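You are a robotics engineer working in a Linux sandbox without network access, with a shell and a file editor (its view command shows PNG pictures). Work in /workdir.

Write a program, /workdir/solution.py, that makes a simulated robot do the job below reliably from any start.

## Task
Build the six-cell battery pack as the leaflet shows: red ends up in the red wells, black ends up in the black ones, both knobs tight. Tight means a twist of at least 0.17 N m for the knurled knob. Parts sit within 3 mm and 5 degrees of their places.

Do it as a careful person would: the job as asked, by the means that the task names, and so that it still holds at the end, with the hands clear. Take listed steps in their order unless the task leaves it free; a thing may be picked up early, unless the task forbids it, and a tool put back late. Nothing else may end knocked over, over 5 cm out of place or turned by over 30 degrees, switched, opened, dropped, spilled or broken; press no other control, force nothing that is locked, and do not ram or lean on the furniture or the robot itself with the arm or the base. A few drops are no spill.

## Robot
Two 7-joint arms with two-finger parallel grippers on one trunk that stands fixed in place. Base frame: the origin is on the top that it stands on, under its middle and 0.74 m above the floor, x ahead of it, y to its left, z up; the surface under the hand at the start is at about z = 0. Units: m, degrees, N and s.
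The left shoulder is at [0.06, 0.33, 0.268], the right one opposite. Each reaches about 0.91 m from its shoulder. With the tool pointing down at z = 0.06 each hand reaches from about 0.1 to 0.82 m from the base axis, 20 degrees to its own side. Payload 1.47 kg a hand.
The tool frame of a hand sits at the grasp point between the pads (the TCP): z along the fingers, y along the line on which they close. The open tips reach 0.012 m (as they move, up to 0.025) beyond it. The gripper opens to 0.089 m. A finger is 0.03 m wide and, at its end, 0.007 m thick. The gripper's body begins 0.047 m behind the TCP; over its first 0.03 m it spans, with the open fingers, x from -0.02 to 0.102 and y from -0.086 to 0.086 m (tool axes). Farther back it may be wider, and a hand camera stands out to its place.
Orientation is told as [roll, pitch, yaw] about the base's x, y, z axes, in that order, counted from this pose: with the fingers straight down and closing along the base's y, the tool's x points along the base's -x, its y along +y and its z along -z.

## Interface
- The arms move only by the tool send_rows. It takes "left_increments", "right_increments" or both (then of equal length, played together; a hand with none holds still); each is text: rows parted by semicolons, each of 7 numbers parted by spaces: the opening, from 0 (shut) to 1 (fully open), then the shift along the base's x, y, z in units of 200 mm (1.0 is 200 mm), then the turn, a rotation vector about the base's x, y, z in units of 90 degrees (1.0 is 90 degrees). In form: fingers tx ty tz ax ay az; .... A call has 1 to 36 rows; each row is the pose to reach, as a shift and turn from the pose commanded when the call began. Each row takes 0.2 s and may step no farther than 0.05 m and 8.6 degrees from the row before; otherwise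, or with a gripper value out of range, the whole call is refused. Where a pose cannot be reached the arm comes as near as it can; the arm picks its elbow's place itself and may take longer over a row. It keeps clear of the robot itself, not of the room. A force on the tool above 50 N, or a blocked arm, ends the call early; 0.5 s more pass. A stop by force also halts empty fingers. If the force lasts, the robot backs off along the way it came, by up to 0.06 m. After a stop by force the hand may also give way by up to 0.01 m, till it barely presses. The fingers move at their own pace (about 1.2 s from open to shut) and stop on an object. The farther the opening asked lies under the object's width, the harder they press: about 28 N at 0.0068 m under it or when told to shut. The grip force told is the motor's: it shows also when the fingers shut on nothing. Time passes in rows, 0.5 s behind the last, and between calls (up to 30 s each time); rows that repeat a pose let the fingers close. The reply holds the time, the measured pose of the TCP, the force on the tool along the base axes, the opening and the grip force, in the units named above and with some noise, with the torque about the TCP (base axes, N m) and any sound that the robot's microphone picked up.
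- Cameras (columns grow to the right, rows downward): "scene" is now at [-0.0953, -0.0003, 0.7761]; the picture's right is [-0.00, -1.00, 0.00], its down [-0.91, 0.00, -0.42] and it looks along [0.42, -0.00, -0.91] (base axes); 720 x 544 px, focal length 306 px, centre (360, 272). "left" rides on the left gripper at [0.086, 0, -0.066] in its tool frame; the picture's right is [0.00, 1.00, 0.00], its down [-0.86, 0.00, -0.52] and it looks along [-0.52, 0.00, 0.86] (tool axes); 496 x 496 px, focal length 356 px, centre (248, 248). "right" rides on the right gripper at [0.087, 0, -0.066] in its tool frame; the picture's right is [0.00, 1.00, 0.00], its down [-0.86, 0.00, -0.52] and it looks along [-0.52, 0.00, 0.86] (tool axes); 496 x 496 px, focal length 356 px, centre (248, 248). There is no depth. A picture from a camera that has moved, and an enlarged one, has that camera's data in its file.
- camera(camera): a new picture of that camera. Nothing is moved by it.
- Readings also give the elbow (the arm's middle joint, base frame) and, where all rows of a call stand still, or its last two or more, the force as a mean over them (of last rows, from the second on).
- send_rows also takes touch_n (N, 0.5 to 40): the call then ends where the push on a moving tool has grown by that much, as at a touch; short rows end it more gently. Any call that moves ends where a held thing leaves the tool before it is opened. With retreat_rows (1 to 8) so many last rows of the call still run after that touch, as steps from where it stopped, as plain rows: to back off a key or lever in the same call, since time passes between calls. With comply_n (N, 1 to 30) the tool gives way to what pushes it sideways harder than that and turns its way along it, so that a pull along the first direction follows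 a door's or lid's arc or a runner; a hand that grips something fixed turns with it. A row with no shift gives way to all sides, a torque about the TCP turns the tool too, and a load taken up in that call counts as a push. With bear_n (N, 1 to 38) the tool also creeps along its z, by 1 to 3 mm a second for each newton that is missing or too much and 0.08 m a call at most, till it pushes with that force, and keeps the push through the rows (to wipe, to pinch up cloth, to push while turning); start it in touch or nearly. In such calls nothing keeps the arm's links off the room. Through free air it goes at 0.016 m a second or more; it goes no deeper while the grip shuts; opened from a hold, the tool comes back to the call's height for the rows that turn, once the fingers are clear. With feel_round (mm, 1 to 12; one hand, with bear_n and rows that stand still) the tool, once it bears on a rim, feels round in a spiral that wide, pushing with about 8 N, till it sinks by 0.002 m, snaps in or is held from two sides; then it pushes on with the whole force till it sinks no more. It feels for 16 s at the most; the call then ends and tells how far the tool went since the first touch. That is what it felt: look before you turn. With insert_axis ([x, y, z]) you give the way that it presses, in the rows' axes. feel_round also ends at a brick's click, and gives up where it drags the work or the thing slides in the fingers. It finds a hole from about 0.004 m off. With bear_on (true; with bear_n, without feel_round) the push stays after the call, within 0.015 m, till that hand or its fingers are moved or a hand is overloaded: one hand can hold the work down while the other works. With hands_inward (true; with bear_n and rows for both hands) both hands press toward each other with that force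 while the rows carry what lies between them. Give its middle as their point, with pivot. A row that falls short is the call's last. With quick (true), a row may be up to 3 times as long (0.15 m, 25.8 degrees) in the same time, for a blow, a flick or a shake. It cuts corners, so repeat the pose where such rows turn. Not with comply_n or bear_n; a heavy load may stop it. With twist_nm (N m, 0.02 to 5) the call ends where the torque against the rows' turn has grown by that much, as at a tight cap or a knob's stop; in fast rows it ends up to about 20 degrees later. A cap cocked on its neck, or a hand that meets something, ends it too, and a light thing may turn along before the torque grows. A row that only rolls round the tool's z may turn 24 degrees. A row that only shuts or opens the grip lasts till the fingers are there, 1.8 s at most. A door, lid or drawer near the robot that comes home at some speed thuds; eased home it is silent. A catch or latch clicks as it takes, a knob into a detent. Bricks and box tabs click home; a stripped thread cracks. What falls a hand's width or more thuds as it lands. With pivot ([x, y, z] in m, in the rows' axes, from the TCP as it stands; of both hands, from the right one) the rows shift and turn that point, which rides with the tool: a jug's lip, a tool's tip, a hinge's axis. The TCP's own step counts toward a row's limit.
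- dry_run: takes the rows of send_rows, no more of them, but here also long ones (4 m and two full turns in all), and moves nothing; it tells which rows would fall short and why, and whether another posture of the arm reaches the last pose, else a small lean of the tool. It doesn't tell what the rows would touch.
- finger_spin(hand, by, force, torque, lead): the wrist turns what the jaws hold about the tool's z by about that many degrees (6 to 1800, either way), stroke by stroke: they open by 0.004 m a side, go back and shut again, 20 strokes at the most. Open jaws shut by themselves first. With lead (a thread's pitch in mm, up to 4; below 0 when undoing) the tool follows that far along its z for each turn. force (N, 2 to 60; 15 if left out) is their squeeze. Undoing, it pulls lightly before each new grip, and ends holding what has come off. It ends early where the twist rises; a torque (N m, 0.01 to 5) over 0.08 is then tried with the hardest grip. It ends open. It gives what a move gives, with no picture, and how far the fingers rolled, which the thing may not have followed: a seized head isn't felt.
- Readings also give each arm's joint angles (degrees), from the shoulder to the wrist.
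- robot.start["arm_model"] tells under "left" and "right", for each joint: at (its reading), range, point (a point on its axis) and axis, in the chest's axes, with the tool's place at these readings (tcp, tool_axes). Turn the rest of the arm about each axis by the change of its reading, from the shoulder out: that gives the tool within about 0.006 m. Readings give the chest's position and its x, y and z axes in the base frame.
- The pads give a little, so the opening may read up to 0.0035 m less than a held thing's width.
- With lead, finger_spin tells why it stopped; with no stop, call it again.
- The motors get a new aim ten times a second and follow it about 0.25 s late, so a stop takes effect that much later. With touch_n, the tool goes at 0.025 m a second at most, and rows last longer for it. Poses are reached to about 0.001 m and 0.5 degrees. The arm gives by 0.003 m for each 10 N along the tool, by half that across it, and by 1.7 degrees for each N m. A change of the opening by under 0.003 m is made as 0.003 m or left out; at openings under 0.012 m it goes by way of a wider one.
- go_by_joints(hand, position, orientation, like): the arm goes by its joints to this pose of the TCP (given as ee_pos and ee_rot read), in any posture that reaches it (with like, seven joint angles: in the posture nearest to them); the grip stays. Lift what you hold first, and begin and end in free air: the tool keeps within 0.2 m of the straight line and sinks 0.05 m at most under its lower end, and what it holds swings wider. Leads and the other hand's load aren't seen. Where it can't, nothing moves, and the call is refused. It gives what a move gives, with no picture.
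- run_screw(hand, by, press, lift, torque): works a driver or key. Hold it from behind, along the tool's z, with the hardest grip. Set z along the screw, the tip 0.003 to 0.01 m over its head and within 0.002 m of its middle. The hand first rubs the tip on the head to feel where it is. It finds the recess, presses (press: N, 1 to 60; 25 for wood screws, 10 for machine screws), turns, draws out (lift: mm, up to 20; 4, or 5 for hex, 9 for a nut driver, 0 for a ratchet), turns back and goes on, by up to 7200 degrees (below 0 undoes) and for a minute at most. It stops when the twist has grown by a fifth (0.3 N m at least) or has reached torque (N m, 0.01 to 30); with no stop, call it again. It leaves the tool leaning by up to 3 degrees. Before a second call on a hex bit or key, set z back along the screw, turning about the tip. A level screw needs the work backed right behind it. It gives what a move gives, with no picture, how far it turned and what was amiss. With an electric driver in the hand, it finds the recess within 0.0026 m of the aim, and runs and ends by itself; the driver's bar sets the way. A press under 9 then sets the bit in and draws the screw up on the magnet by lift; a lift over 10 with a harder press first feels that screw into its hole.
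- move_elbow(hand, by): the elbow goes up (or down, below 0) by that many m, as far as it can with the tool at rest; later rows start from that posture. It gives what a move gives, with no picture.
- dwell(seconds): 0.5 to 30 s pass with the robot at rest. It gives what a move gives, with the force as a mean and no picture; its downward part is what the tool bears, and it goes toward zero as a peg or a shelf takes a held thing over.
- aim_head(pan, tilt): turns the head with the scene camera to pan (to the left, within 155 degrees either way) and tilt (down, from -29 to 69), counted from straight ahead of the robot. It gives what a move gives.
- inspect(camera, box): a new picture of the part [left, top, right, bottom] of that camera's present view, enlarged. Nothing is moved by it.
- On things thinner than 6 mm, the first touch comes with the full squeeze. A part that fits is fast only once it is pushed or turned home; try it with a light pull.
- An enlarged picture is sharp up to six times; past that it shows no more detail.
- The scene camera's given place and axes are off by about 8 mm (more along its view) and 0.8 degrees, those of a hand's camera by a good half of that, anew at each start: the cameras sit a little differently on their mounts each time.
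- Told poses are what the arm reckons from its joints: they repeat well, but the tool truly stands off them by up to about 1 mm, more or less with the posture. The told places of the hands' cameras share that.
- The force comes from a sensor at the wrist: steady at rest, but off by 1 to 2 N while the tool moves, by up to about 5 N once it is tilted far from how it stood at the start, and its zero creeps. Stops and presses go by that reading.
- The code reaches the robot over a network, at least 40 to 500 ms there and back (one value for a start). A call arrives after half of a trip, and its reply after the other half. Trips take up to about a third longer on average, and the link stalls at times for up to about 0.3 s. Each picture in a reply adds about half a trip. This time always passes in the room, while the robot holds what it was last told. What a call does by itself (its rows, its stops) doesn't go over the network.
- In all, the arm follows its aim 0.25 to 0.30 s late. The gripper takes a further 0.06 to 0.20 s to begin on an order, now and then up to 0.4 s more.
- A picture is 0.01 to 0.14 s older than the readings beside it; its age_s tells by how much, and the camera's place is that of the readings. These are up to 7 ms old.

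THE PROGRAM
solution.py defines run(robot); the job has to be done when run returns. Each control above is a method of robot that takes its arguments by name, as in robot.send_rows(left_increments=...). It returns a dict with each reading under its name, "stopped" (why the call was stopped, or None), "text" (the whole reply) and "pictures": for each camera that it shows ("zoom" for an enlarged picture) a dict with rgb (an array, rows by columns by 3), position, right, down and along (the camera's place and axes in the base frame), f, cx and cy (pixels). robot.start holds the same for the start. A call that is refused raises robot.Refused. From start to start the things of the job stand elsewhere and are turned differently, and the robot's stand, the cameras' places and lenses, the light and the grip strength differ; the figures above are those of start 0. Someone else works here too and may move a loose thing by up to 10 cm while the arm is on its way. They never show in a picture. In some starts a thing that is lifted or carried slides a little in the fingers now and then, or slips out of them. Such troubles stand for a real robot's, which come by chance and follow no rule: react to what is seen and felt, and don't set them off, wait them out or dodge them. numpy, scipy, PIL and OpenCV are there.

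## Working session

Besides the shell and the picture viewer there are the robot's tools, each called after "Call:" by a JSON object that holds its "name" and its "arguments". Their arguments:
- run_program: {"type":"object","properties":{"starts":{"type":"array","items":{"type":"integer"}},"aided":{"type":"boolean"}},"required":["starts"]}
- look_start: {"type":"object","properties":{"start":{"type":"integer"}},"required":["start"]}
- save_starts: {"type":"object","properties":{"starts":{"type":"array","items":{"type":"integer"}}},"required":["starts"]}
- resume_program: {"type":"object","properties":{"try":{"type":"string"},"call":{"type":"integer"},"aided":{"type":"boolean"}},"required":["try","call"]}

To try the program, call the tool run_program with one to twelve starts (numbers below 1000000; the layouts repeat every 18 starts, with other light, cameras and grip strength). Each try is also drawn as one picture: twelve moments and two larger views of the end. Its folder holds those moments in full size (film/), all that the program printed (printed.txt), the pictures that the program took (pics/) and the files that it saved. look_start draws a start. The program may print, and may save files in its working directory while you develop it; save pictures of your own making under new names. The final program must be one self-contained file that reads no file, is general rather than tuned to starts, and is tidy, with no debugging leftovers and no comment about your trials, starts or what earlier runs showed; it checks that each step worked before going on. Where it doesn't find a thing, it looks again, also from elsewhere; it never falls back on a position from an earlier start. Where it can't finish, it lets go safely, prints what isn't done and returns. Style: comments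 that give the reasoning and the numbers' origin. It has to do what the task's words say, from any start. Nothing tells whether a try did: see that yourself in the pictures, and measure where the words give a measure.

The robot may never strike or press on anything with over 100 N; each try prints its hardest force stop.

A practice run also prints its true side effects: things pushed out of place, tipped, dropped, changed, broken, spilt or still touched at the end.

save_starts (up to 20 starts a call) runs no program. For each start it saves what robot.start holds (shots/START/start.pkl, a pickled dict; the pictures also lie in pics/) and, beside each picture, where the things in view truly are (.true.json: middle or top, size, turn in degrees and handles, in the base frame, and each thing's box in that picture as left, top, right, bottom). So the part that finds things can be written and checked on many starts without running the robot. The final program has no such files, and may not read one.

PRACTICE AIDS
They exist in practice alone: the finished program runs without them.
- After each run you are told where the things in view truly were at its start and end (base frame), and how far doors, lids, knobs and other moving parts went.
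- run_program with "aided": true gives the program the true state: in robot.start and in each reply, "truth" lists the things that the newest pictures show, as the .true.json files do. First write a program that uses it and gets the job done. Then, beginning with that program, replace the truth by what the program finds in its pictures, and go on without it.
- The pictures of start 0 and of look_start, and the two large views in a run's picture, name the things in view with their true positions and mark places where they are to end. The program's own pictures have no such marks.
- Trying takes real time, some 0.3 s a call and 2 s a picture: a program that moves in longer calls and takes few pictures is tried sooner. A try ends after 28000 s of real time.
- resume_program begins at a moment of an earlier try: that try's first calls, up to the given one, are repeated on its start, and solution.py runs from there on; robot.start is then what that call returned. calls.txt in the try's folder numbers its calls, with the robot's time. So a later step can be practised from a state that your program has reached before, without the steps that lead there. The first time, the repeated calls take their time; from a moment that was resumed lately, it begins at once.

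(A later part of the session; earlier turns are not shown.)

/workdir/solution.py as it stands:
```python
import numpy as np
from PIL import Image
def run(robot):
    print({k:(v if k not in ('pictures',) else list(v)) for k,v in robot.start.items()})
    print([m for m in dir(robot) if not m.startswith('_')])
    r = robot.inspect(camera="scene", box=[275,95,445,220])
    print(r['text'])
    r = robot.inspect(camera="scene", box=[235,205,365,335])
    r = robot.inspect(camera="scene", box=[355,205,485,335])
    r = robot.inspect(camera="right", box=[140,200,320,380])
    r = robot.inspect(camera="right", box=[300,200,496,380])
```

View /workdir/runs/002_start0/film.png

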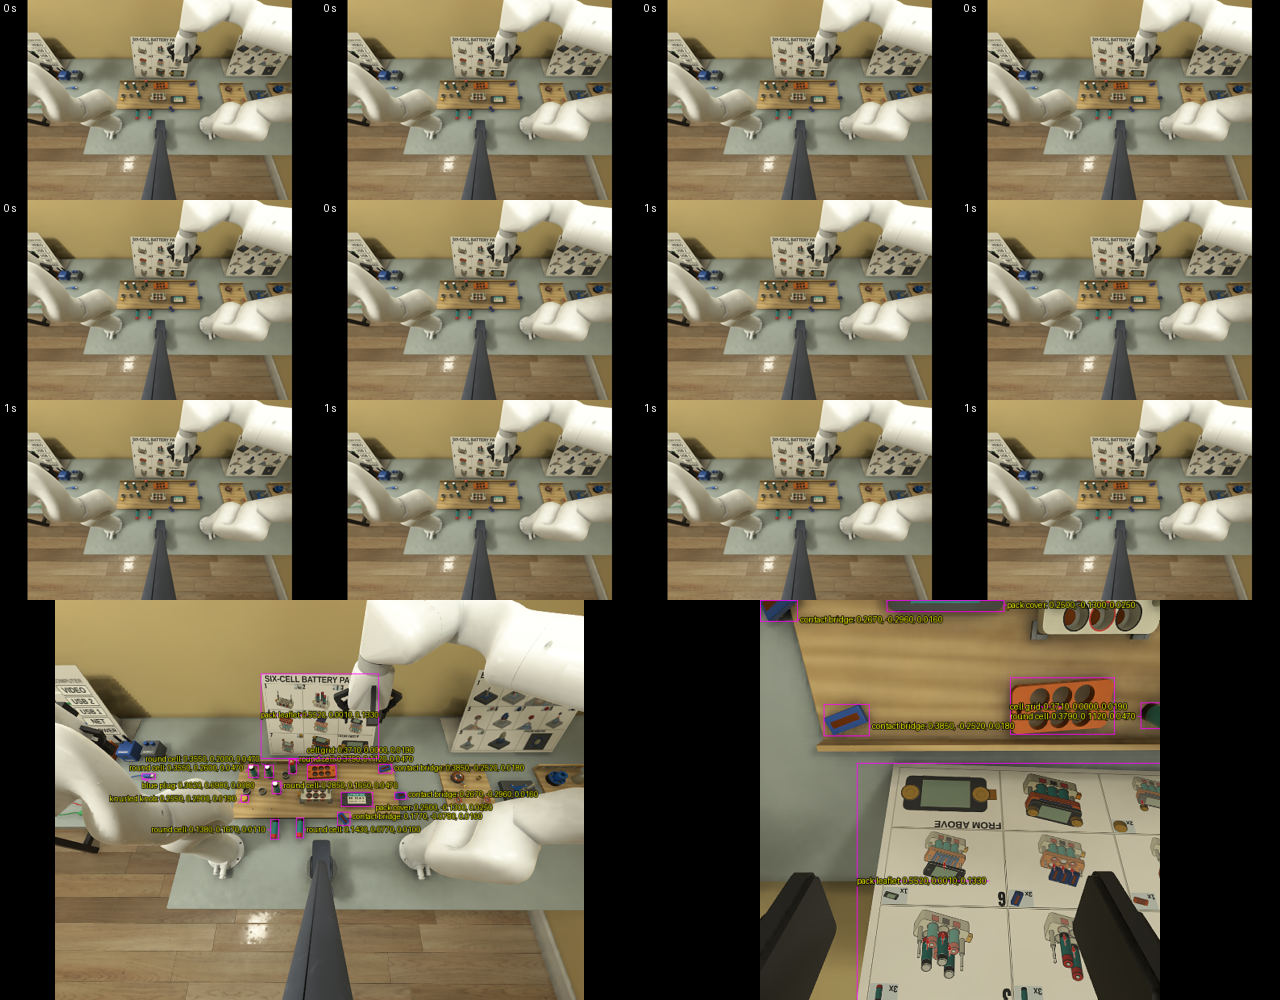

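View /workdir/runs/002_start0/pics/001_zoom.png

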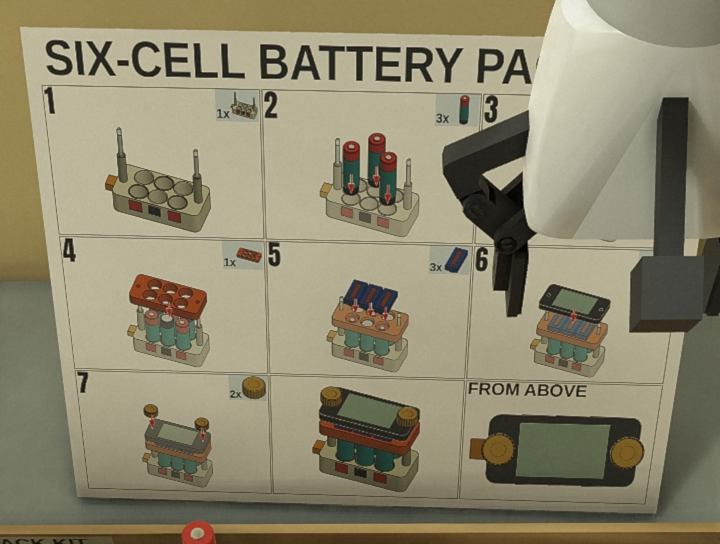

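View /workdir/runs/002_start0/pics/002_zoom.png

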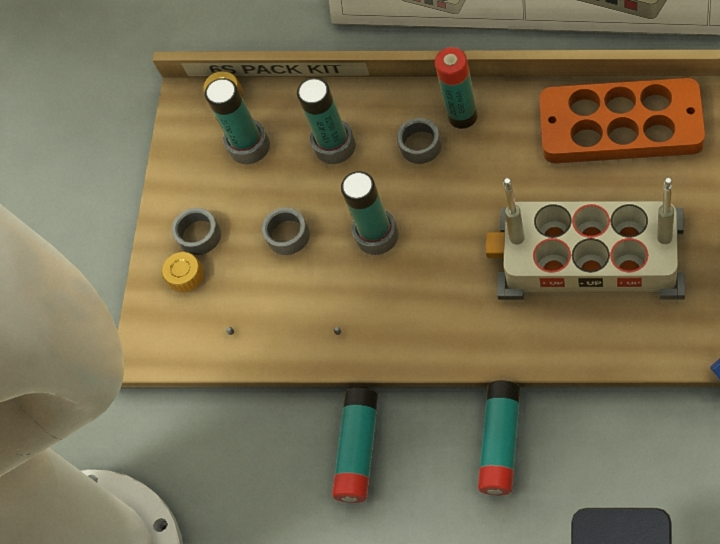

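View /workdir/runs/002_start0/pics/003_zoom.png

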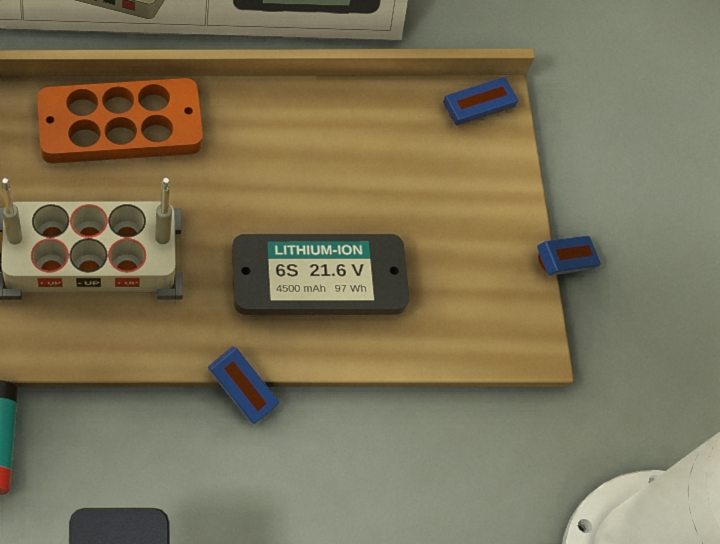

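```bash
cd /workdir; ls shots/1 shots/1/pics; cat > /tmp/m.py <<'EOF'
import json,glob,pickle
import numpy as np
from PIL import Image, ImageDraw
for s in range(18):
    t=json.load(open(f'shots/{s}/pics/000_scene.true.json'))['things']
    st=pickle.load(open(f'shots/{s}/start.pkl','rb'))
    print('START',s, st['left_ee_pos'],st['left_ee_rot'],st['right_ee_pos'],st['right_ee_rot'],st['head pan, tilt'], st['pictures']['scene']['position'],st['pictures']['scene']['f'], st['chest position'])
    for o in t:
        if 'plug' in o['name']: continue
        print('   ',o['name'],o['centre'],o['yaw'],o['tilt'], o['size'] if s<1 or o['name'] not in ('round cell','contact bridge','cell grid','pack cover','knurled knob') else '')
ims=[]
for s in range(18):
    st=pickle.load(open(f'shots/{s}/start.pkl','rb'))
    im=Image.fromarray(st['pictures']['scene']['rgb']).crop((190,170,530,360)).resize((680,380),Image.LANCZOS)
    ImageDraw.Draw(im).text((5,5),str(s),fill=(255,0,0))
    ims.append(im)
for k in range(3):
    M=Image.new('RGB',(1360,1140))
    for i in range(6): M.paste(ims[k*6+i],((i%2)*680,(i//2)*380))
    M.save(f'/tmp/mont{k}.png')
EOF
python3 /tmp/m.py
```

```text
shots/1:
pics
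start.pkl

shots/1/pics:
000_left.json
000_left.png
000_left.true.json
000_right.json
000_right.png
000_right.true.json
000_scene.json
000_scene.png
000_scene.true.json
START 0 [0.2959, 0.6543, 0.2647] [0.0, 0.0, 0.1] [0.373, -0.1186, 0.3061] [0.0, 0.1, 0.0] [-0.3, 65.3] [-9.530e-02 -3.000e-04  7.761e-01] 306.0 [-0.0001, 0.0001, 0.268]
    round cell [0.143, 0.077, 0.01] -93.0 90 [0.021, 0.021, 0.07]
    round cell [0.138, 0.167, 0.011] -92.0 90 [0.021, 0.021, 0.07]
    round cell [0.285, 0.165, 0.047] 10.0 180 [0.021, 0.021, 0.07]
    round cell [0.355, 0.26, 0.047] 60.0 180 [0.021, 0.021, 0.07]
    round cell [0.355, 0.2, 0.047] 110.0 180 [0.021, 0.021, 0.07]
    round cell [0.379, 0.112, 0.047] -93.0 0 [0.021, 0.021, 0.07]
    cell grid [0.371, 0.0, 0.019] -86.0 0 [0.112, 0.054, 0.014]
    contact bridge [0.267, -0.296, 0.016] 17.0 30 [0.022, 0.047, 0.013]
    contact bridge [0.177, -0.078, 0.016] -52.0 31 [0.022, 0.047, 0.013]
    contact bridge [0.385, -0.252, 0.018] -160.0 0 [0.022, 0.047, 0.013]
    pack cover [0.25, -0.13, 0.025] -90.0 0 [0.11, 0.053, 0.01]
    knurled knob [0.255, 0.29, 0.019] 110.0 0 [0.025, 0.024, 0.013]
    pack leaflet [0.552, 0.001, 0.133] -92.0 0 [0.42, 0.193, 0.265]
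START 1 [0.3838, 0.0809, 0.356] [0.0, -0.1, 0.1] [0.3811, -0.2623, 0.3324] [0.0, -0.1, 0.1] [-12.4, 68.4] [-0.1012 -0.0129  0.7728] 355.1 [0.0002, -0.0001, 0.2677]
    round cell [0.264, 0.067, 0.047] 94.0 0 
    round cell [0.332, 0.264, 0.016] 10.0 100 
    round cell [0.335, 0.065, 0.047] 10.0 180 
    round cell [0.405, 0.16, 0.047] 60.0 180 
    round cell [0.405, 0.1, 0.047] 110.0 180 
    round cell [0.406, -0.03, 0.047] -166.0 0 
    cell grid [0.411, -0.155, 0.019] 105.0 0 
    contact bridge [0.257, -0.385, 0.018] -63.0 0 
    contact bridge [0.373, -0.35, 0.018] -12.0 0 
    contact bridge [0.219, -0.219, 0.013] 153.0 33 
    pack cover [0.3, -0.23, 0.025] -90.0 0 
    knurled knob [0.251, 0.194, 0.019] 38.0 0 
    knurled knob [0.239, -0.079, 0.019] 80.0 0 
    pack leaflet [0.599, -0.132, 0.133] -93.0 0 [0.42, 0.193, 0.265]
    cell carrier [0.32, -0.073, 0.063] -90.0 0 [0.125, 0.054, 0.102]
    pack kit board [0.35, -0.08, 0.017] -90.0 0 [0.62, 0.24, 0.034]
START 2 [0.3455, 0.1837, 0.3586] [0.0, 0.1, 0.0] [0.3711, -0.1257, 0.3199] [0.0, 0.0, 0.1] [-3.4, 65.1] [-0.0952 -0.0039  0.7763] 280.3 [-0.0, -0.0, 0.2679]
    round cell [0.26, 0.267, 0.047] -60.0 0 
    round cell [0.14, 0.161, 0.01] -92.0 90 
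    round cell [0.285, 0.115, 0.047] 10.0 180 
    round cell [0.355, 0.21, 0.047] 60.0 180 
    round cell [0.355, 0.15, 0.047] 110.0 180 
    round cell [0.394, 0.134, 0.047] 103.0 0 
    cell grid [0.355, -0.18, 0.019] -90.0 0 
    contact bridge [0.171, -0.124, 0.014] 136.0 31 
    contact bridge [0.308, -0.344, 0.016] 18.0 30 
    contact bridge [0.362, -0.277, 0.018] -121.0 0 
    pack cover [0.25, -0.18, 0.025] -90.0 0 
    knurled knob [0.211, 0.293, 0.012] -166.0 34 
    knurled knob [0.209, -0.007, 0.019] 110.0 0 
    pack leaflet [0.56, -0.096, 0.133] -88.0 0 [0.42, 0.193, 0.265]
    cell carrier [0.27, -0.023, 0.063] -90.0 0 [0.125, 0.054, 0.102]
    pack kit board [0.3, -0.03, 0.017] -90.0 0 [0.62, 0.24, 0.034]
START 3 [0.3641, 0.2862, 0.3654] [0.0, 0.0, 0.0] [0.4509, -0.105, 0.2734] [-0.1, -0.2, 0.1] [2.8, 64.8] [-0.0946  0.0032  0.7768] 289.8 [0.0, -0.0001, 0.2679]
    round cell [0.399, 0.311, 0.047] -8.0 0 
    round cell [0.137, 0.232, 0.01] -94.0 90 
    round cell [0.285, 0.165, 0.047] 10.0 180 
    round cell [0.355, 0.26, 0.047] 60.0 180 
    round cell [0.355, 0.2, 0.047] 110.0 180 
    round cell [0.356, -0.035, 0.047] 13.0 0 
    cell grid [0.355, -0.13, 0.019] -90.0 0 
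    contact bridge [0.19, -0.219, 0.018] -123.0 0 
    contact bridge [0.166, -0.114, 0.006] 1.0 0 
    contact bridge [0.179, -0.026, 0.016] 82.0 30 
    pack cover [0.25, -0.13, 0.025] -90.0 0 
    knurled knob [0.29, 0.119, 0.019] -122.0 0 
    knurled knob [0.212, 0.023, 0.019] 149.0 0 
    pack leaflet [0.538, 0.064, 0.133] -91.0 0 [0.42, 0.193, 0.265]
    pack kit board [0.3, 0.02, 0.017] -90.0 0 [0.62, 0.24, 0.034]
    cell carrier [0.27, 0.027, 0.063] -90.0 0 [0.125, 0.054, 0.102]
START 4 [0.4093, 0.2159, 0.2721] [0.0, 0.0, 0.0] [0.4362, -0.1541, 0.2747] [0.0, 0.0, 0.1] [-2.9, 62.7] [-0.0918 -0.0035  0.7792] 288.8 [0.0002, 0.0001, 0.2681]
    round cell [0.195, 0.33, 0.01] 90.0 90 
    round cell [0.302, 0.326, 0.047] 30.0 0 
    round cell [0.335, 0.165, 0.047] 10.0 180 
    round cell [0.405, 0.26, 0.047] 60.0 180 
    round cell [0.405, 0.2, 0.047] 110.0 180 
    round cell [0.427, 0.105, 0.047] 85.0 0 
    cell grid [0.405, -0.13, 0.019] -90.0 0 
    contact bridge [0.277, -0.227, 0.018] 6.0 0 
    contact bridge [0.236, -0.006, 0.018] -87.0 0 
    contact bridge [0.334, -0.302, 0.011] -100.0 55 
    pack cover [0.3, -0.13, 0.025] -90.0 0 
    knurled knob [0.266, 0.156, 0.019] -98.0 0 
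    knurled knob [0.336, 0.125, 0.019] 80.0 0 
    pack leaflet [0.611, -0.001, 0.133] -89.0 0 [0.42, 0.193, 0.265]
    cell carrier [0.32, 0.027, 0.063] -90.0 0 [0.125, 0.054, 0.102]
    pack kit board [0.35, 0.02, 0.017] -90.0 0 [0.62, 0.24, 0.034]
START 5 [0.466, 0.2962, 0.2895] [0.1, 0.0, 0.1] [0.3751, -0.1134, 0.3263] [0.0, 0.0, 0.1] [-4.4, 60.3] [-0.0886 -0.0055  0.7821] 348.7 [-0.0, -0.0001, 0.2679]
    round cell [0.29, 0.238, 0.047] -60.0 0 
    round cell [0.245, 0.094, 0.047] -174.0 0 
    round cell [0.335, 0.165, 0.047] 10.0 180 
    round cell [0.405, 0.26, 0.047] 60.0 180 
    round cell [0.405, 0.2, 0.047] 110.0 180 
    round cell [0.36, 0.117, 0.047] -34.0 0 
    cell grid [0.405, -0.13, 0.019] -90.0 0 
    contact bridge [0.317, -0.256, 0.018] 97.0 0 
    contact bridge [0.216, -0.155, 0.006] -180.0 0 
    contact bridge [0.441, -0.298, 0.015] 175.0 26 
    pack cover [0.3, -0.13, 0.025] -90.0 0 
    knurled knob [0.243, -0.017, 0.019] -52.0 0 
    knurled knob [0.264, 0.054, 0.019] -95.0 0 
    cell carrier [0.32, 0.027, 0.063] -90.0 0 [0.125, 0.054, 0.102]
    pack kit board [0.35, 0.02, 0.017] -90.0 0 [0.62, 0.24, 0.034]
    pack leaflet [0.609, 0.041, 0.133] -92.0 0 [0.42, 0.193, 0.265]
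START 6 [0.4045, 0.2244, 0.2908] [0.0, -0.1, 0.0] [0.5274, -0.0836, 0.3524] [0.0, 0.0, 0.0] [-0.9, 61.1] [-0.0896 -0.0011  0.7811] 288.9 [-0.0002, 0.0002, 0.268]
    round cell [0.292, 0.145, 0.047] -10.0 0 
    round cell [0.421, 0.367, 0.01] -2.0 90 
    round cell [0.335, 0.165, 0.047] 10.0 180 
    round cell [0.405, 0.26, 0.047] 60.0 180 
    round cell [0.405, 0.2, 0.047] 110.0 180 
    round cell [0.379, 0.112, 0.047] 118.0 0 
    cell grid [0.405, -0.13, 0.019] -90.0 0 
    contact bridge [0.226, -0.254, 0.016] -124.0 30 
    contact bridge [0.33, -0.28, 0.018] -163.0 0 
    contact bridge [0.391, -0.258, 0.018] 48.0 0 
    pack cover [0.3, -0.13, 0.025] -90.0 0 
    knurled knob [0.24, 0.297, 0.019] -46.0 0 
    knurled knob [0.304, 0.291, 0.019] 67.0 0 
    pack leaflet [0.586, 0.001, 0.133] -90.0 0 [0.42, 0.193, 0.265]
    cell carrier [0.32, 0.027, 0.063] -90.0 0 [0.125, 0.054, 0.102]
    pack kit board [0.35, 0.02, 0.017] -90.0 0 [0.62, 0.24, 0.034]
START 7 [0.3498, 0.1761, 0.3377] [0.0, 0.0, 0.0] [0.4227, -0.1879, 0.272] [0.2, 0.0, 0.1] [-3.4, 65.2] [-0.0953 -0.0039  0.7763] 306.1 [0.0, 0.0, 0.2679]
    round cell [0.256, 0.181, 0.047] 35.0 0 
    round cell [0.189, 0.315, 0.01] 0.0 90 
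    round cell [0.285, 0.115, 0.047] 10.0 180 
    round cell [0.355, 0.21, 0.047] 60.0 180 
    round cell [0.355, 0.15, 0.047] 110.0 180 
    round cell [0.377, -0.01, 0.047] 138.0 0 
    cell grid [0.38, -0.182, 0.019] -85.0 0 
    contact bridge [0.165, -0.16, 0.011] -6.0 55 
    contact bridge [0.239, -0.297, 0.018] -39.0 0 
    contact bridge [0.393, -0.304, 0.018] -19.0 0 
    pack cover [0.25, -0.18, 0.025] -90.0 0 
    knurled knob [0.14, 0.232, 0.007] -110.0 180 
    knurled knob [0.247, 0.102, 0.019] 6.0 0 
    pack leaflet [0.553, 0.006, 0.133] -93.0 0 [0.42, 0.193, 0.265]
    pack kit board [0.3, -0.03, 0.017] -90.0 0 [0.62, 0.24, 0.034]
    cell carrier [0.27, -0.023, 0.063] -90.0 0 [0.125, 0.054, 0.102]
START 8 [0.4251, 0.1828, 0.2906] [0.0, 0.0, 0.0] [0.4234, -0.1868, 0.3066] [0.0, -0.1, 0.0] [-0.5, 61.7] [-9.040e-02 -6.000e-04  7.804e-01] 305.6 [0.0003, -0.0001, 0.2682]
    round cell [0.295, 0.116, 0.047] 162.0 0 
    round cell [0.238, 0.18, 0.047] -41.0 0 
    round cell [0.335, 0.165, 0.047] 10.0 180 
    round cell [0.405, 0.26, 0.047] 60.0 180 
    round cell [0.405, 0.2, 0.047] 110.0 180 
    round cell [0.386, -0.015, 0.047] 151.0 0 
    cell grid [0.391, -0.116, 0.019] -118.0 0 
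    contact bridge [0.219, -0.275, 0.014] 65.0 24 
    contact bridge [0.348, -0.223, 0.018] 13.0 0 
    contact bridge [0.416, -0.285, 0.018] 172.0 0 
    pack cover [0.3, -0.13, 0.025] -90.0 0 
    knurled knob [0.363, 0.301, 0.019] -11.0 0 
    knurled knob [0.232, 0.1, 0.019] 42.0 0 
    pack leaflet [0.603, 0.002, 0.133] -86.0 0 [0.42, 0.193, 0.265]
    cell carrier [0.32, 0.027, 0.063] -90.0 0 [0.125, 0.054, 0.102]
    pack kit board [0.35, 0.02, 0.017] -90.0 0 [0.62, 0.24, 0.034]
START 9 [0.4605, 0.206, 0.2888] [0.0, 0.0, 0.0] [0.3597, -0.1542, 0.3426] [0.0, 0.0, 0.1] [0.0, 59.9] [-8.810e-02 -1.000e-04  7.826e-01] 327.9 [-0.0, 0.0002, 0.268]
    round cell [0.448, 0.292, 0.047] 144.0 0 
    round cell [0.255, 0.096, 0.047] 55.0 0 
    round cell [0.335, 0.165, 0.047] 10.0 180 
    round cell [0.405, 0.26, 0.047] 60.0 180 
    round cell [0.405, 0.2, 0.047] 110.0 180 
    round cell [0.446, 0.02, 0.047] 40.0 0 
    cell grid [0.405, -0.13, 0.019] -90.0 0 
    contact bridge [0.278, -0.295, 0.016] -5.0 30 
    contact bridge [0.328, -0.237, 0.018] -31.0 0 
    contact bridge [0.451, -0.304, 0.011] 75.0 55 
    pack cover [0.3, -0.13, 0.025] -90.0 0 
    knurled knob [0.347, 0.125, 0.019] 162.0 0 
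    knurled knob [0.222, -0.043, 0.013] -159.0 44 
    pack leaflet [0.598, 0.013, 0.133] -91.0 0 [0.42, 0.193, 0.265]
    cell carrier [0.32, 0.027, 0.063] -90.0 0 [0.125, 0.054, 0.102]
    pack kit board [0.35, 0.02, 0.017] -90.0 0 [0.62, 0.24, 0.034]
START 10 [0.394, 0.2433, 0.2869] [0.0, -0.1, 0.1] [0.4496, -0.1098, 0.2614] [0.0, 0.0, 0.0] [9.2, 62.0] [-0.0917  0.0111  0.78  ] 326.9 [-0.0001, -0.0001, 0.268]
    round cell [0.24, 0.316, 0.047] -133.0 0 
    round cell [0.269, 0.121, 0.047] 42.0 0 
    round cell [0.335, 0.165, 0.047] 10.0 180 
    round cell [0.405, 0.26, 0.047] 60.0 180 
    round cell [0.405, 0.2, 0.047] 110.0 180 
    round cell [0.38, 0.006, 0.047] -116.0 0 
    cell grid [0.405, -0.13, 0.019] -90.0 0 
    contact bridge [0.256, -0.017, 0.018] -48.0 0 
    contact bridge [0.212, -0.213, 0.011] 177.0 90 
    contact bridge [0.356, -0.253, 0.018] 80.0 0 
    pack cover [0.3, -0.13, 0.025] -90.0 0 
    knurled knob [0.223, 0.229, 0.014] -142.0 48 
    knurled knob [0.427, 0.313, 0.019] 76.0 0 
    pack leaflet [0.598, 0.029, 0.133] -89.0 0 [0.42, 0.193, 0.265]
    cell carrier [0.32, 0.027, 0.063] -90.0 0 [0.125, 0.054, 0.102]
    pack kit board [0.35, 0.02, 0.017] -90.0 0 [0.62, 0.24, 0.034]
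START 11 [0.3866, 0.2537, 0.3469] [0.0, 0.0, 0.0] [0.3768, -0.1064, 0.3652] [0.0, 0.0, 0.0] [5.2, 61.2] [-0.09    0.0063  0.7809] 310.1 [0.0001, -0.0, 0.268]
    round cell [0.206, 0.372, 0.011] 38.0 90 
    round cell [0.242, 0.032, 0.047] 111.0 0 
    round cell [0.335, 0.165, 0.047] 10.0 180 
    round cell [0.405, 0.26, 0.047] 60.0 180 
    round cell [0.405, 0.2, 0.047] 110.0 180 
    round cell [0.421, 0.036, 0.047] 79.0 0 
    cell grid [0.42, -0.157, 0.019] 93.0 0 
    contact bridge [0.225, -0.14, 0.016] -113.0 29 
    contact bridge [0.33, -0.229, 0.018] 16.0 0 
    contact bridge [0.378, -0.282, 0.018] 4.0 0 
    pack cover [0.3, -0.13, 0.025] -90.0 0 
    knurled knob [0.316, 0.116, 0.019] -103.0 0 
    knurled knob [0.222, 0.242, 0.013] 111.0 45 
    cell carrier [0.32, 0.027, 0.063] -90.0 0 [0.125, 0.054, 0.102]
    pack leaflet [0.608, 0.009, 0.133] -88.0 0 [0.42, 0.193, 0.265]
    pack kit board [0.35, 0.02, 0.017] -90.0 0 [0.62, 0.24, 0.034]
START 12 [0.3662, 0.138, 0.3427] [-0.1, 0.0, -0.1] [0.3772, -0.1048, 0.3645] [0.0, -0.1, 0.0] [-13.3, 62.3] [-0.093  -0.0158  0.7797] 293.9 [0.0002, -0.0, 0.268]
    round cell [0.241, 0.025, 0.047] -103.0 0 
    round cell [0.194, 0.107, 0.01] -93.0 90 
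    round cell [0.335, 0.115, 0.047] 10.0 180 
    round cell [0.405, 0.21, 0.047] 60.0 180 
    round cell [0.405, 0.15, 0.047] 110.0 180 
    round cell [0.439, -0.204, 0.047] 27.0 0 
    cell grid [0.414, -0.017, 0.019] 96.0 0 
    contact bridge [0.265, -0.355, 0.011] 96.0 90 
    contact bridge [0.385, -0.321, 0.018] 118.0 0 
    contact bridge [0.419, -0.261, 0.018] -8.0 0 
    pack cover [0.3, -0.18, 0.025] -90.0 0 
    knurled knob [0.279, 0.091, 0.019] -115.0 0 
    knurled knob [0.265, 0.187, 0.019] -74.0 0 
    cell carrier [0.32, -0.023, 0.063] -90.0 0 [0.125, 0.054, 0.102]
    pack leaflet [0.598, 0.044, 0.133] -87.0 0 [0.42, 0.193, 0.265]
    pack kit board [0.35, -0.03, 0.017] -90.0 0 [0.62, 0.24, 0.034]
START 13 [0.3909, 0.2481, 0.3108] [0.1, -0.1, 0.1] [0.3821, -0.0863, 0.357] [0.0, 0.1, 0.0] [-1.8, 60.6] [-0.089  -0.0022  0.7817] 270.9 [-0.0003, 0.0001, 0.268]
    round cell [0.257, 0.252, 0.047] -49.0 0 
    round cell [0.241, -0.128, 0.047] -74.0 0 
    round cell [0.335, 0.115, 0.047] 10.0 180 
    round cell [0.405, 0.21, 0.047] 60.0 180 
    round cell [0.405, 0.15, 0.047] 110.0 180 
    round cell [0.369, -0.241, 0.047] 0.0 0 
    cell grid [0.412, -0.128, 0.019] -59.0 0 
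    contact bridge [0.272, -0.325, 0.018] -58.0 0 
    contact bridge [0.247, 0.015, 0.018] 15.0 0 
    contact bridge [0.437, -0.284, 0.018] -21.0 0 
    pack cover [0.3, -0.18, 0.025] -90.0 0 
    knurled knob [0.265, 0.205, 0.019] -90.0 0 
    knurled knob [0.303, 0.288, 0.013] 109.0 46 
    cell carrier [0.32, -0.024, 0.063] -90.0 0 [0.125, 0.054, 0.102]
    pack leaflet [0.612, -0.093, 0.133] -88.0 0 [0.42, 0.193, 0.265]
    pack kit board [0.35, -0.03, 0.017] -90.0 0 [0.62, 0.24, 0.034]
START 14 [0.3896, 0.2486, 0.2977] [0.1, -0.2, -0.1] [0.4512, -0.1021, 0.282] [0.0, 0.0, 0.1] [2.8, 62.4] [-0.0914  0.0034  0.7796] 295.0 [0.0001, -0.0001, 0.2679]
    round cell [0.187, 0.258, 0.047] -69.0 0 
    round cell [0.207, 0.118, 0.047] -132.0 0 
    round cell [0.285, 0.165, 0.047] 10.0 180 
    round cell [0.355, 0.26, 0.047] 60.0 180 
    round cell [0.355, 0.2, 0.047] 110.0 180 
    round cell [0.388, 0.07, 0.047] 176.0 0 
    cell grid [0.355, -0.13, 0.019] -90.0 0 
    contact bridge [0.389, -0.235, 0.018] 146.0 0 
    contact bridge [0.307, -0.291, 0.016] 5.0 29 
    contact bridge [0.318, -0.229, 0.018] 82.0 0 
    pack cover [0.25, -0.13, 0.025] -90.0 0 
    knurled knob [0.194, -0.004, 0.019] 145.0 0 
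    knurled knob [0.188, 0.051, 0.019] 32.0 0 
    pack leaflet [0.549, -0.035, 0.133] -94.0 0 [0.42, 0.193, 0.265]
    pack kit board [0.3, 0.02, 0.017] -90.0 0 [0.62, 0.24, 0.034]
    cell carrier [0.27, 0.027, 0.063] -90.0 0 [0.125, 0.054, 0.102]
START 15 [0.3551, 0.1656, 0.3499] [0.0, 0.0, 0.0] [0.3696, -0.1278, 0.3608] [0.1, 0.0, 0.1] [2.1, 61.5] [-0.0902  0.0025  0.7806] 282.4 [-0.0, 0.0, 0.2679]
    round cell [0.305, 0.24, 0.047] 89.0 0 
    round cell [0.302, 0.185, 0.047] -164.0 0 
    round cell [0.335, 0.115, 0.047] 10.0 180 
    round cell [0.405, 0.21, 0.047] 60.0 180 
    round cell [0.405, 0.15, 0.047] 110.0 180 
    round cell [0.431, -0.044, 0.047] 100.0 0 
    cell grid [0.405, -0.18, 0.019] -90.0 0 
    contact bridge [0.432, -0.348, 0.014] -124.0 34 
    contact bridge [0.285, -0.324, 0.018] 134.0 0 
    contact bridge [0.232, -0.141, 0.018] -27.0 0 
    pack cover [0.3, -0.18, 0.025] -90.0 0 
    knurled knob [0.393, 0.296, 0.012] -4.0 90 
    knurled knob [0.255, -0.058, 0.019] 132.0 0 
    cell carrier [0.32, -0.023, 0.063] -90.0 0 [0.125, 0.054, 0.102]
    pack kit board [0.35, -0.03, 0.017] -90.0 0 [0.62, 0.24, 0.034]
    pack leaflet [0.604, 0.038, 0.133] -88.0 0 [0.42, 0.193, 0.265]
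START 16 [0.3543, 0.1666, 0.3548] [0.0, 0.0, 0.0] [0.4237, -0.1871, 0.2589] [0.0, 0.0, 0.0] [-2.9, 61.8] [-0.0906 -0.0036  0.7802] 287.7 [0.0001, -0.0001, 0.2679]
    round cell [0.29, 0.263, 0.047] -150.0 0 
    round cell [0.333, 0.064, 0.047] -80.0 0 
    round cell [0.335, 0.115, 0.047] 10.0 180 
    round cell [0.405, 0.21, 0.047] 60.0 180 
    round cell [0.405, 0.15, 0.047] 110.0 180 
    round cell [0.39, 0.056, 0.047] 116.0 0 
    cell grid [0.405, -0.18, 0.019] -90.0 0 
    contact bridge [0.274, -0.319, 0.018] -119.0 0 
    contact bridge [0.376, -0.314, 0.018] 110.0 0 
    contact bridge [0.226, -0.228, 0.016] -125.0 29 
    pack cover [0.3, -0.18, 0.025] -90.0 0 
    knurled knob [0.222, 0.201, 0.013] 118.0 45 
    knurled knob [0.29, 0.108, 0.019] -136.0 0 
    pack leaflet [0.589, -0.16, 0.133] -91.0 0 [0.42, 0.193, 0.265]
    cell carrier [0.32, -0.023, 0.063] -90.0 0 [0.125, 0.054, 0.102]
    pack kit board [0.35, -0.03, 0.017] -90.0 0 [0.62, 0.24, 0.034]
START 17 [0.3457, 0.4065, 0.3478] [0.0, 0.1, 0.0] [0.4999, 0.0301, 0.298] [0.0, 0.0, 0.0] [13.7, 60.1] [-0.0903  0.017   0.7823] 309.1 [-0.0001, -0.0001, 0.2679]
    round cell [0.301, 0.385, 0.047] -174.0 0 
    round cell [0.245, 0.224, 0.047] -19.0 0 
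    round cell [0.335, 0.265, 0.047] 10.0 180 
    round cell [0.405, 0.36, 0.047] 60.0 180 
    round cell [0.405, 0.3, 0.047] 110.0 180 
    round cell [0.418, 0.084, 0.047] 88.0 0 
    cell grid [0.4, -0.068, 0.019] -166.0 0 
    contact bridge [0.24, 0.017, 0.018] -20.0 0 
    contact bridge [0.277, -0.141, 0.018] 129.0 0 
    contact bridge [0.433, -0.156, 0.018] 117.0 0 
    pack cover [0.3, -0.03, 0.025] -90.0 0 
    knurled knob [0.284, 0.276, 0.019] 69.0 0 
    knurled knob [0.407, 0.425, 0.019] -3.0 0 
    pack leaflet [0.588, 0.151, 0.133] -91.0 0 [0.42, 0.193, 0.265]
    pack kit board [0.35, 0.12, 0.017] -90.0 0 [0.62, 0.24, 0.034]
    cell carrier [0.32, 0.127, 0.063] -90.0 0 [0.125, 0.054, 0.102]
```

View /tmp/mont0.png

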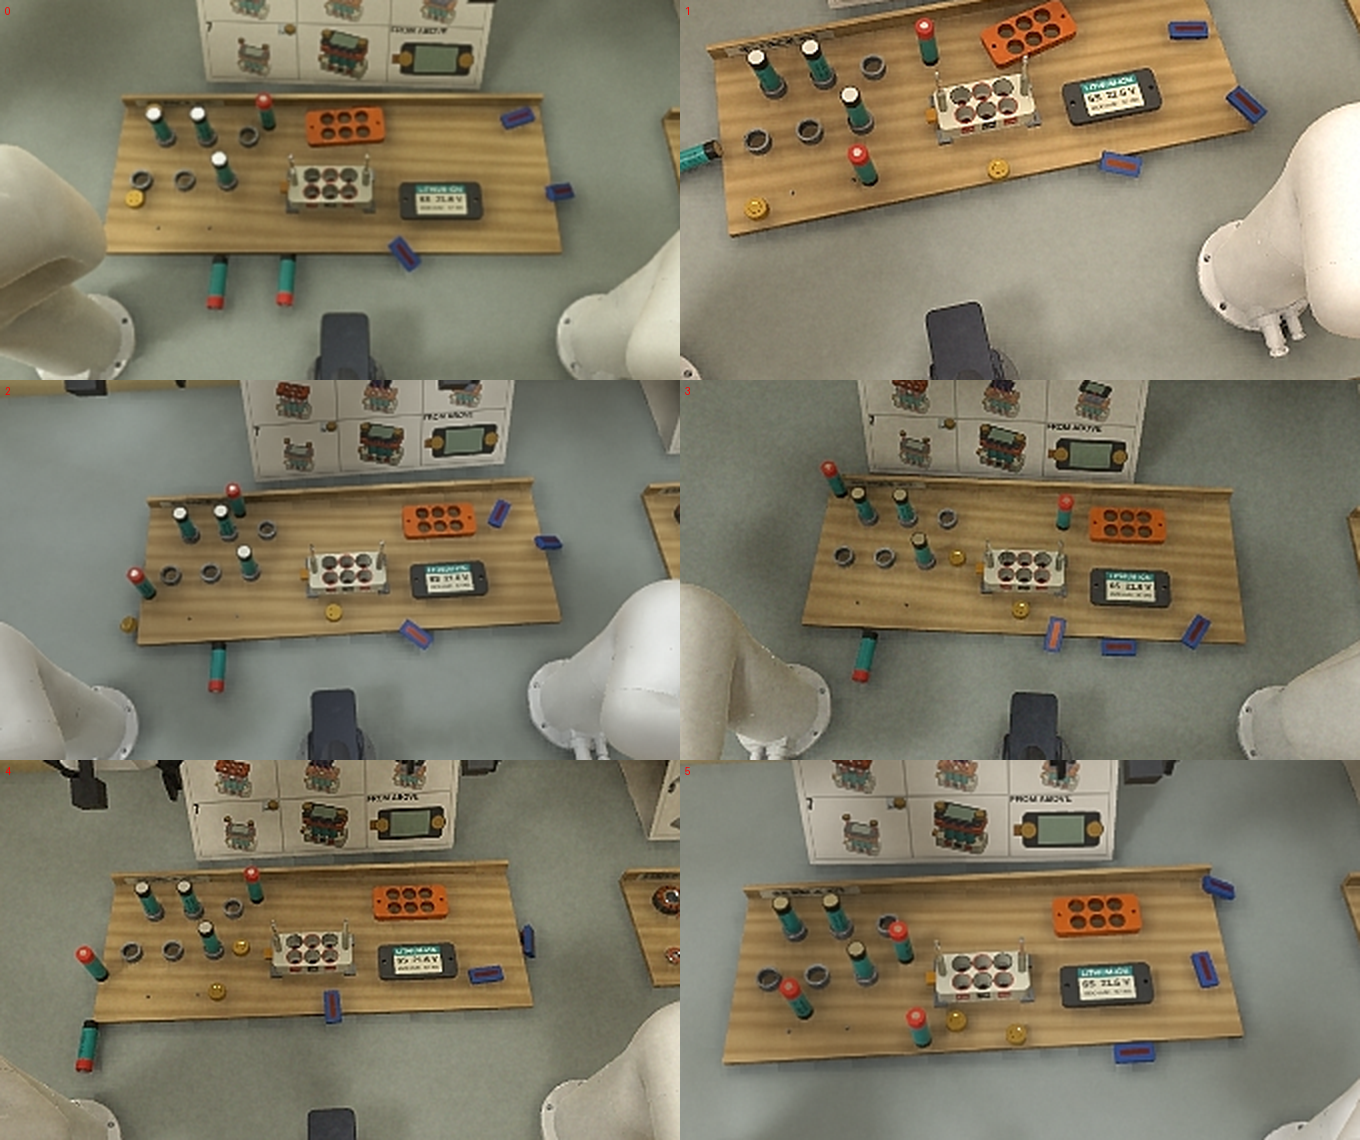

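View /tmp/mont1.png

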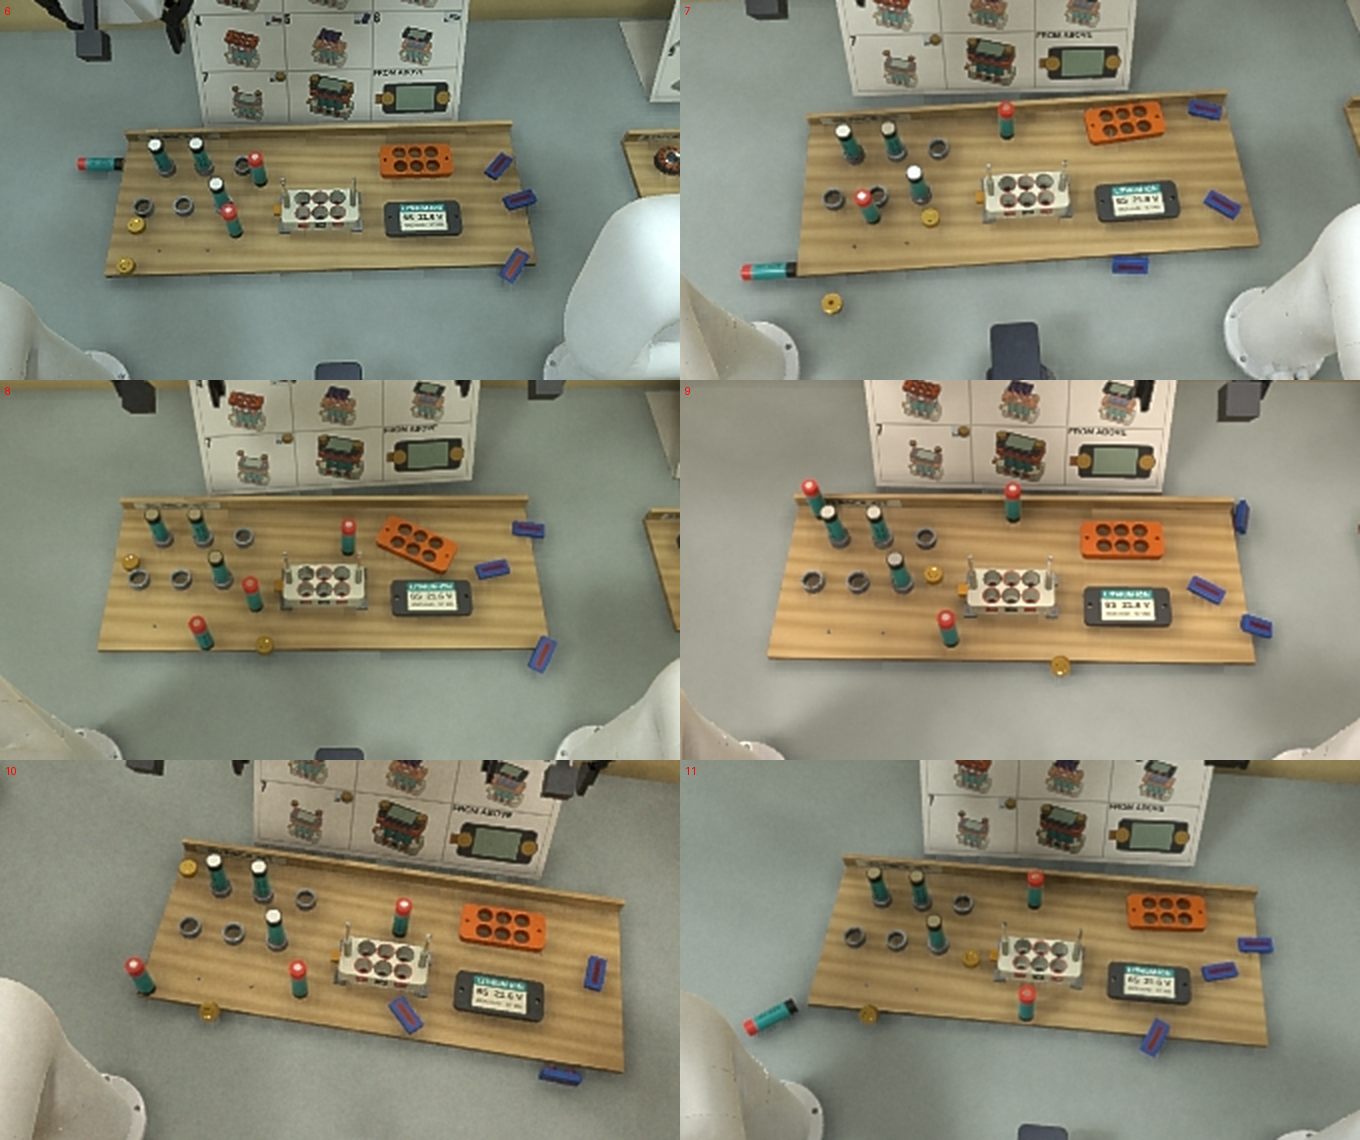

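View /tmp/mont2.png

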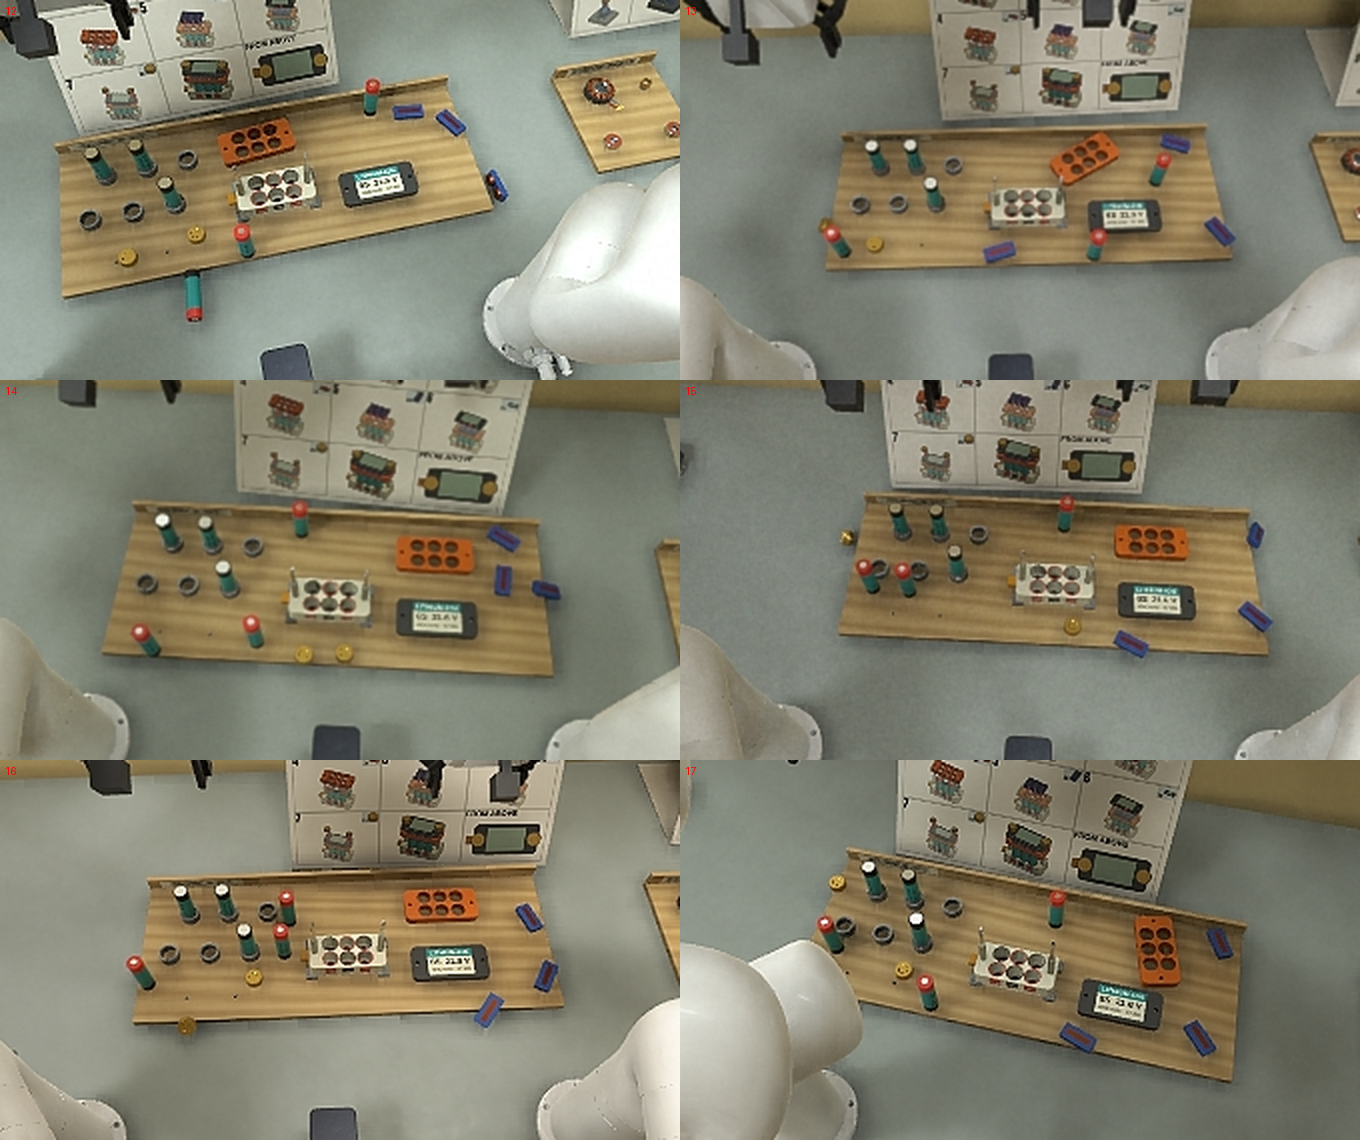

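```bash
mkdir -p /workdir/dev && cd /workdir; cat > dev/base0.py <<'EOF'
import numpy as np, pickle, os, sys, time
from scipy.spatial.transform import Rotation as Rot
R0=np.diag([-1.,1.,-1.])
def rpy(r,p,y): return Rot.from_euler('xyz',[r,p,y],degrees=True).as_matrix()@R0
class A:
    def __init__(s,robot):
        s.r=robot; s.last=robot.start; s.cmd={}; s.open={'left':1.,'right':1.}; s.shots=[]
        for h in ('left','right'): s.cmd[h]=s.pose(h)
    def pose(s,h): return np.array(s.last[h+'_ee_pos']), rpy(*s.last[h+'_ee_rot'])
    def move(s,h,p=None,R=None,o=None,step=0.04,hold=0,**kw):
        p0,Ra=s.cmd[h]
        p=p0 if p is None else np.array(p,float); R=Ra if R is None else R
        if o is not None: s.open[h]=o
        w=Rot.from_matrix(R@Ra.T).as_rotvec(degrees=True); d=p-p0
        n=max(1,int(np.ceil(max(np.linalg.norm(d)/step,np.linalg.norm(w)/8))))
        rows=[[s.open[h],*(d*k/n/0.2),*(w*k/n/90)] for k in list(range(1,n+1))+[n]*hold]
        t=time.time()
        s.last=s.r.send_rows(**{h+'_increments':';'.join(' '.join('%.5f'%v for v in r) for r in rows)},**kw)
        s.cmd[h]=(p,R)
        q,Q=s.pose(h)
        print('move',h,np.round(p,4),'err',np.round((q-p)*1e3,1),np.round(Rot.from_matrix(Q@R.T).as_rotvec(degrees=True),2),s.last['stopped'],'F',s.last[h+'_ft_force'],'op',s.last[h+'_opening'],s.last[h+'_grasp_force'],'t',s.last['time'],list(s.last['pictures']),'%.1fs'%(time.time()-t))
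        return s.last
    def shot(s,cam,tag,box=None):
        t=time.time()
        r=s.r.camera(camera=cam) if box is None else s.r.inspect(camera=cam,box=box)
        pic=r['pictures'][cam if box is None else 'zoom']
        s.shots.append(dict(tag=tag,cam=cam,pic=pic,read={k:v for k,v in s.last.items() if k not in('pictures','arm_model')},truth=r.get('truth')))
        print('shot',len(s.shots)-1,tag,pic['rgb'].shape,'%.1fs'%(time.time()-t))
        return r
    def save(s): pickle.dump(s.shots,open('shots.pkl','wb'))
    def look(s,h,target,dist,tilt,yaw,**kw):
        # camera looks at target from dist; tilt from the vertical
        R=Rot.from_euler('z',yaw,degrees=True).as_matrix()@rpy(0,31.1-tilt,0)
        al=R@np.array([-0.517,0,0.856]); c=np.array(target)-dist*al
        return s.move(h,c-R@np.array([0.086,0,-0.066]),R,**kw)
EOF
cat > /tmp/e.py <<'EOF'
def run(robot):
    print(os.getcwd(), os.path.exists('/workdir/dev/base0.py'), os.cpu_count(), sys.version)
    a=A(robot)
    C=[0.27,0.02,0.04]
    a.move('left',[0.3,0.45,0.3])
    r=a.look('right',C,0.2,0,0,hold=2); print(r['text'])
    r=a.shot('right','carrier top'); print(list(r.keys()))
    a.shot('right','carrier top z',[98,98,398,398])
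    a.look('right',[0.27,0.02,0.06],0.2,45,0,hold=2)
    a.shot('right','carrier front')
    a.look('right',[0.27,0.02,0.06],0.2,45,90,hold=2)
    a.shot('right','carrier side')
    a.look('right',[0.25,-0.13,0.03],0.17,45,60,hold=2)
    a.shot('right','cover')
    a.look('right',[0.267,-0.296,0.016],0.15,35,90,hold=2)
    a.shot('right','bridge',[173,173,323,323])
    a.look('right',[0.37,0,0.026],0.2,10,0,hold=2)
    a.shot('right','grid',[98,98,398,398])
    a.look('left',[0.255,0.29,0.02],0.2,35,-30,hold=2)
    a.shot('left','knob',[198,198,298,298])
    a.look('left',[0.138,0.167,0.01],0.17,10,0,hold=2)
    a.shot('left','cell',[148,148,348,348])
    a.move('left',[0.3,0.3,0.3],rpy(0,0,0))
    for o in (1,0.6,0.3,0):
        a.move('left',o=o,hold=3); a.shot('left','fingers %g'%o)
    a.save()
EOF
cat dev/base0.py /tmp/e.py > solution.py
```

```text
(no output)
```

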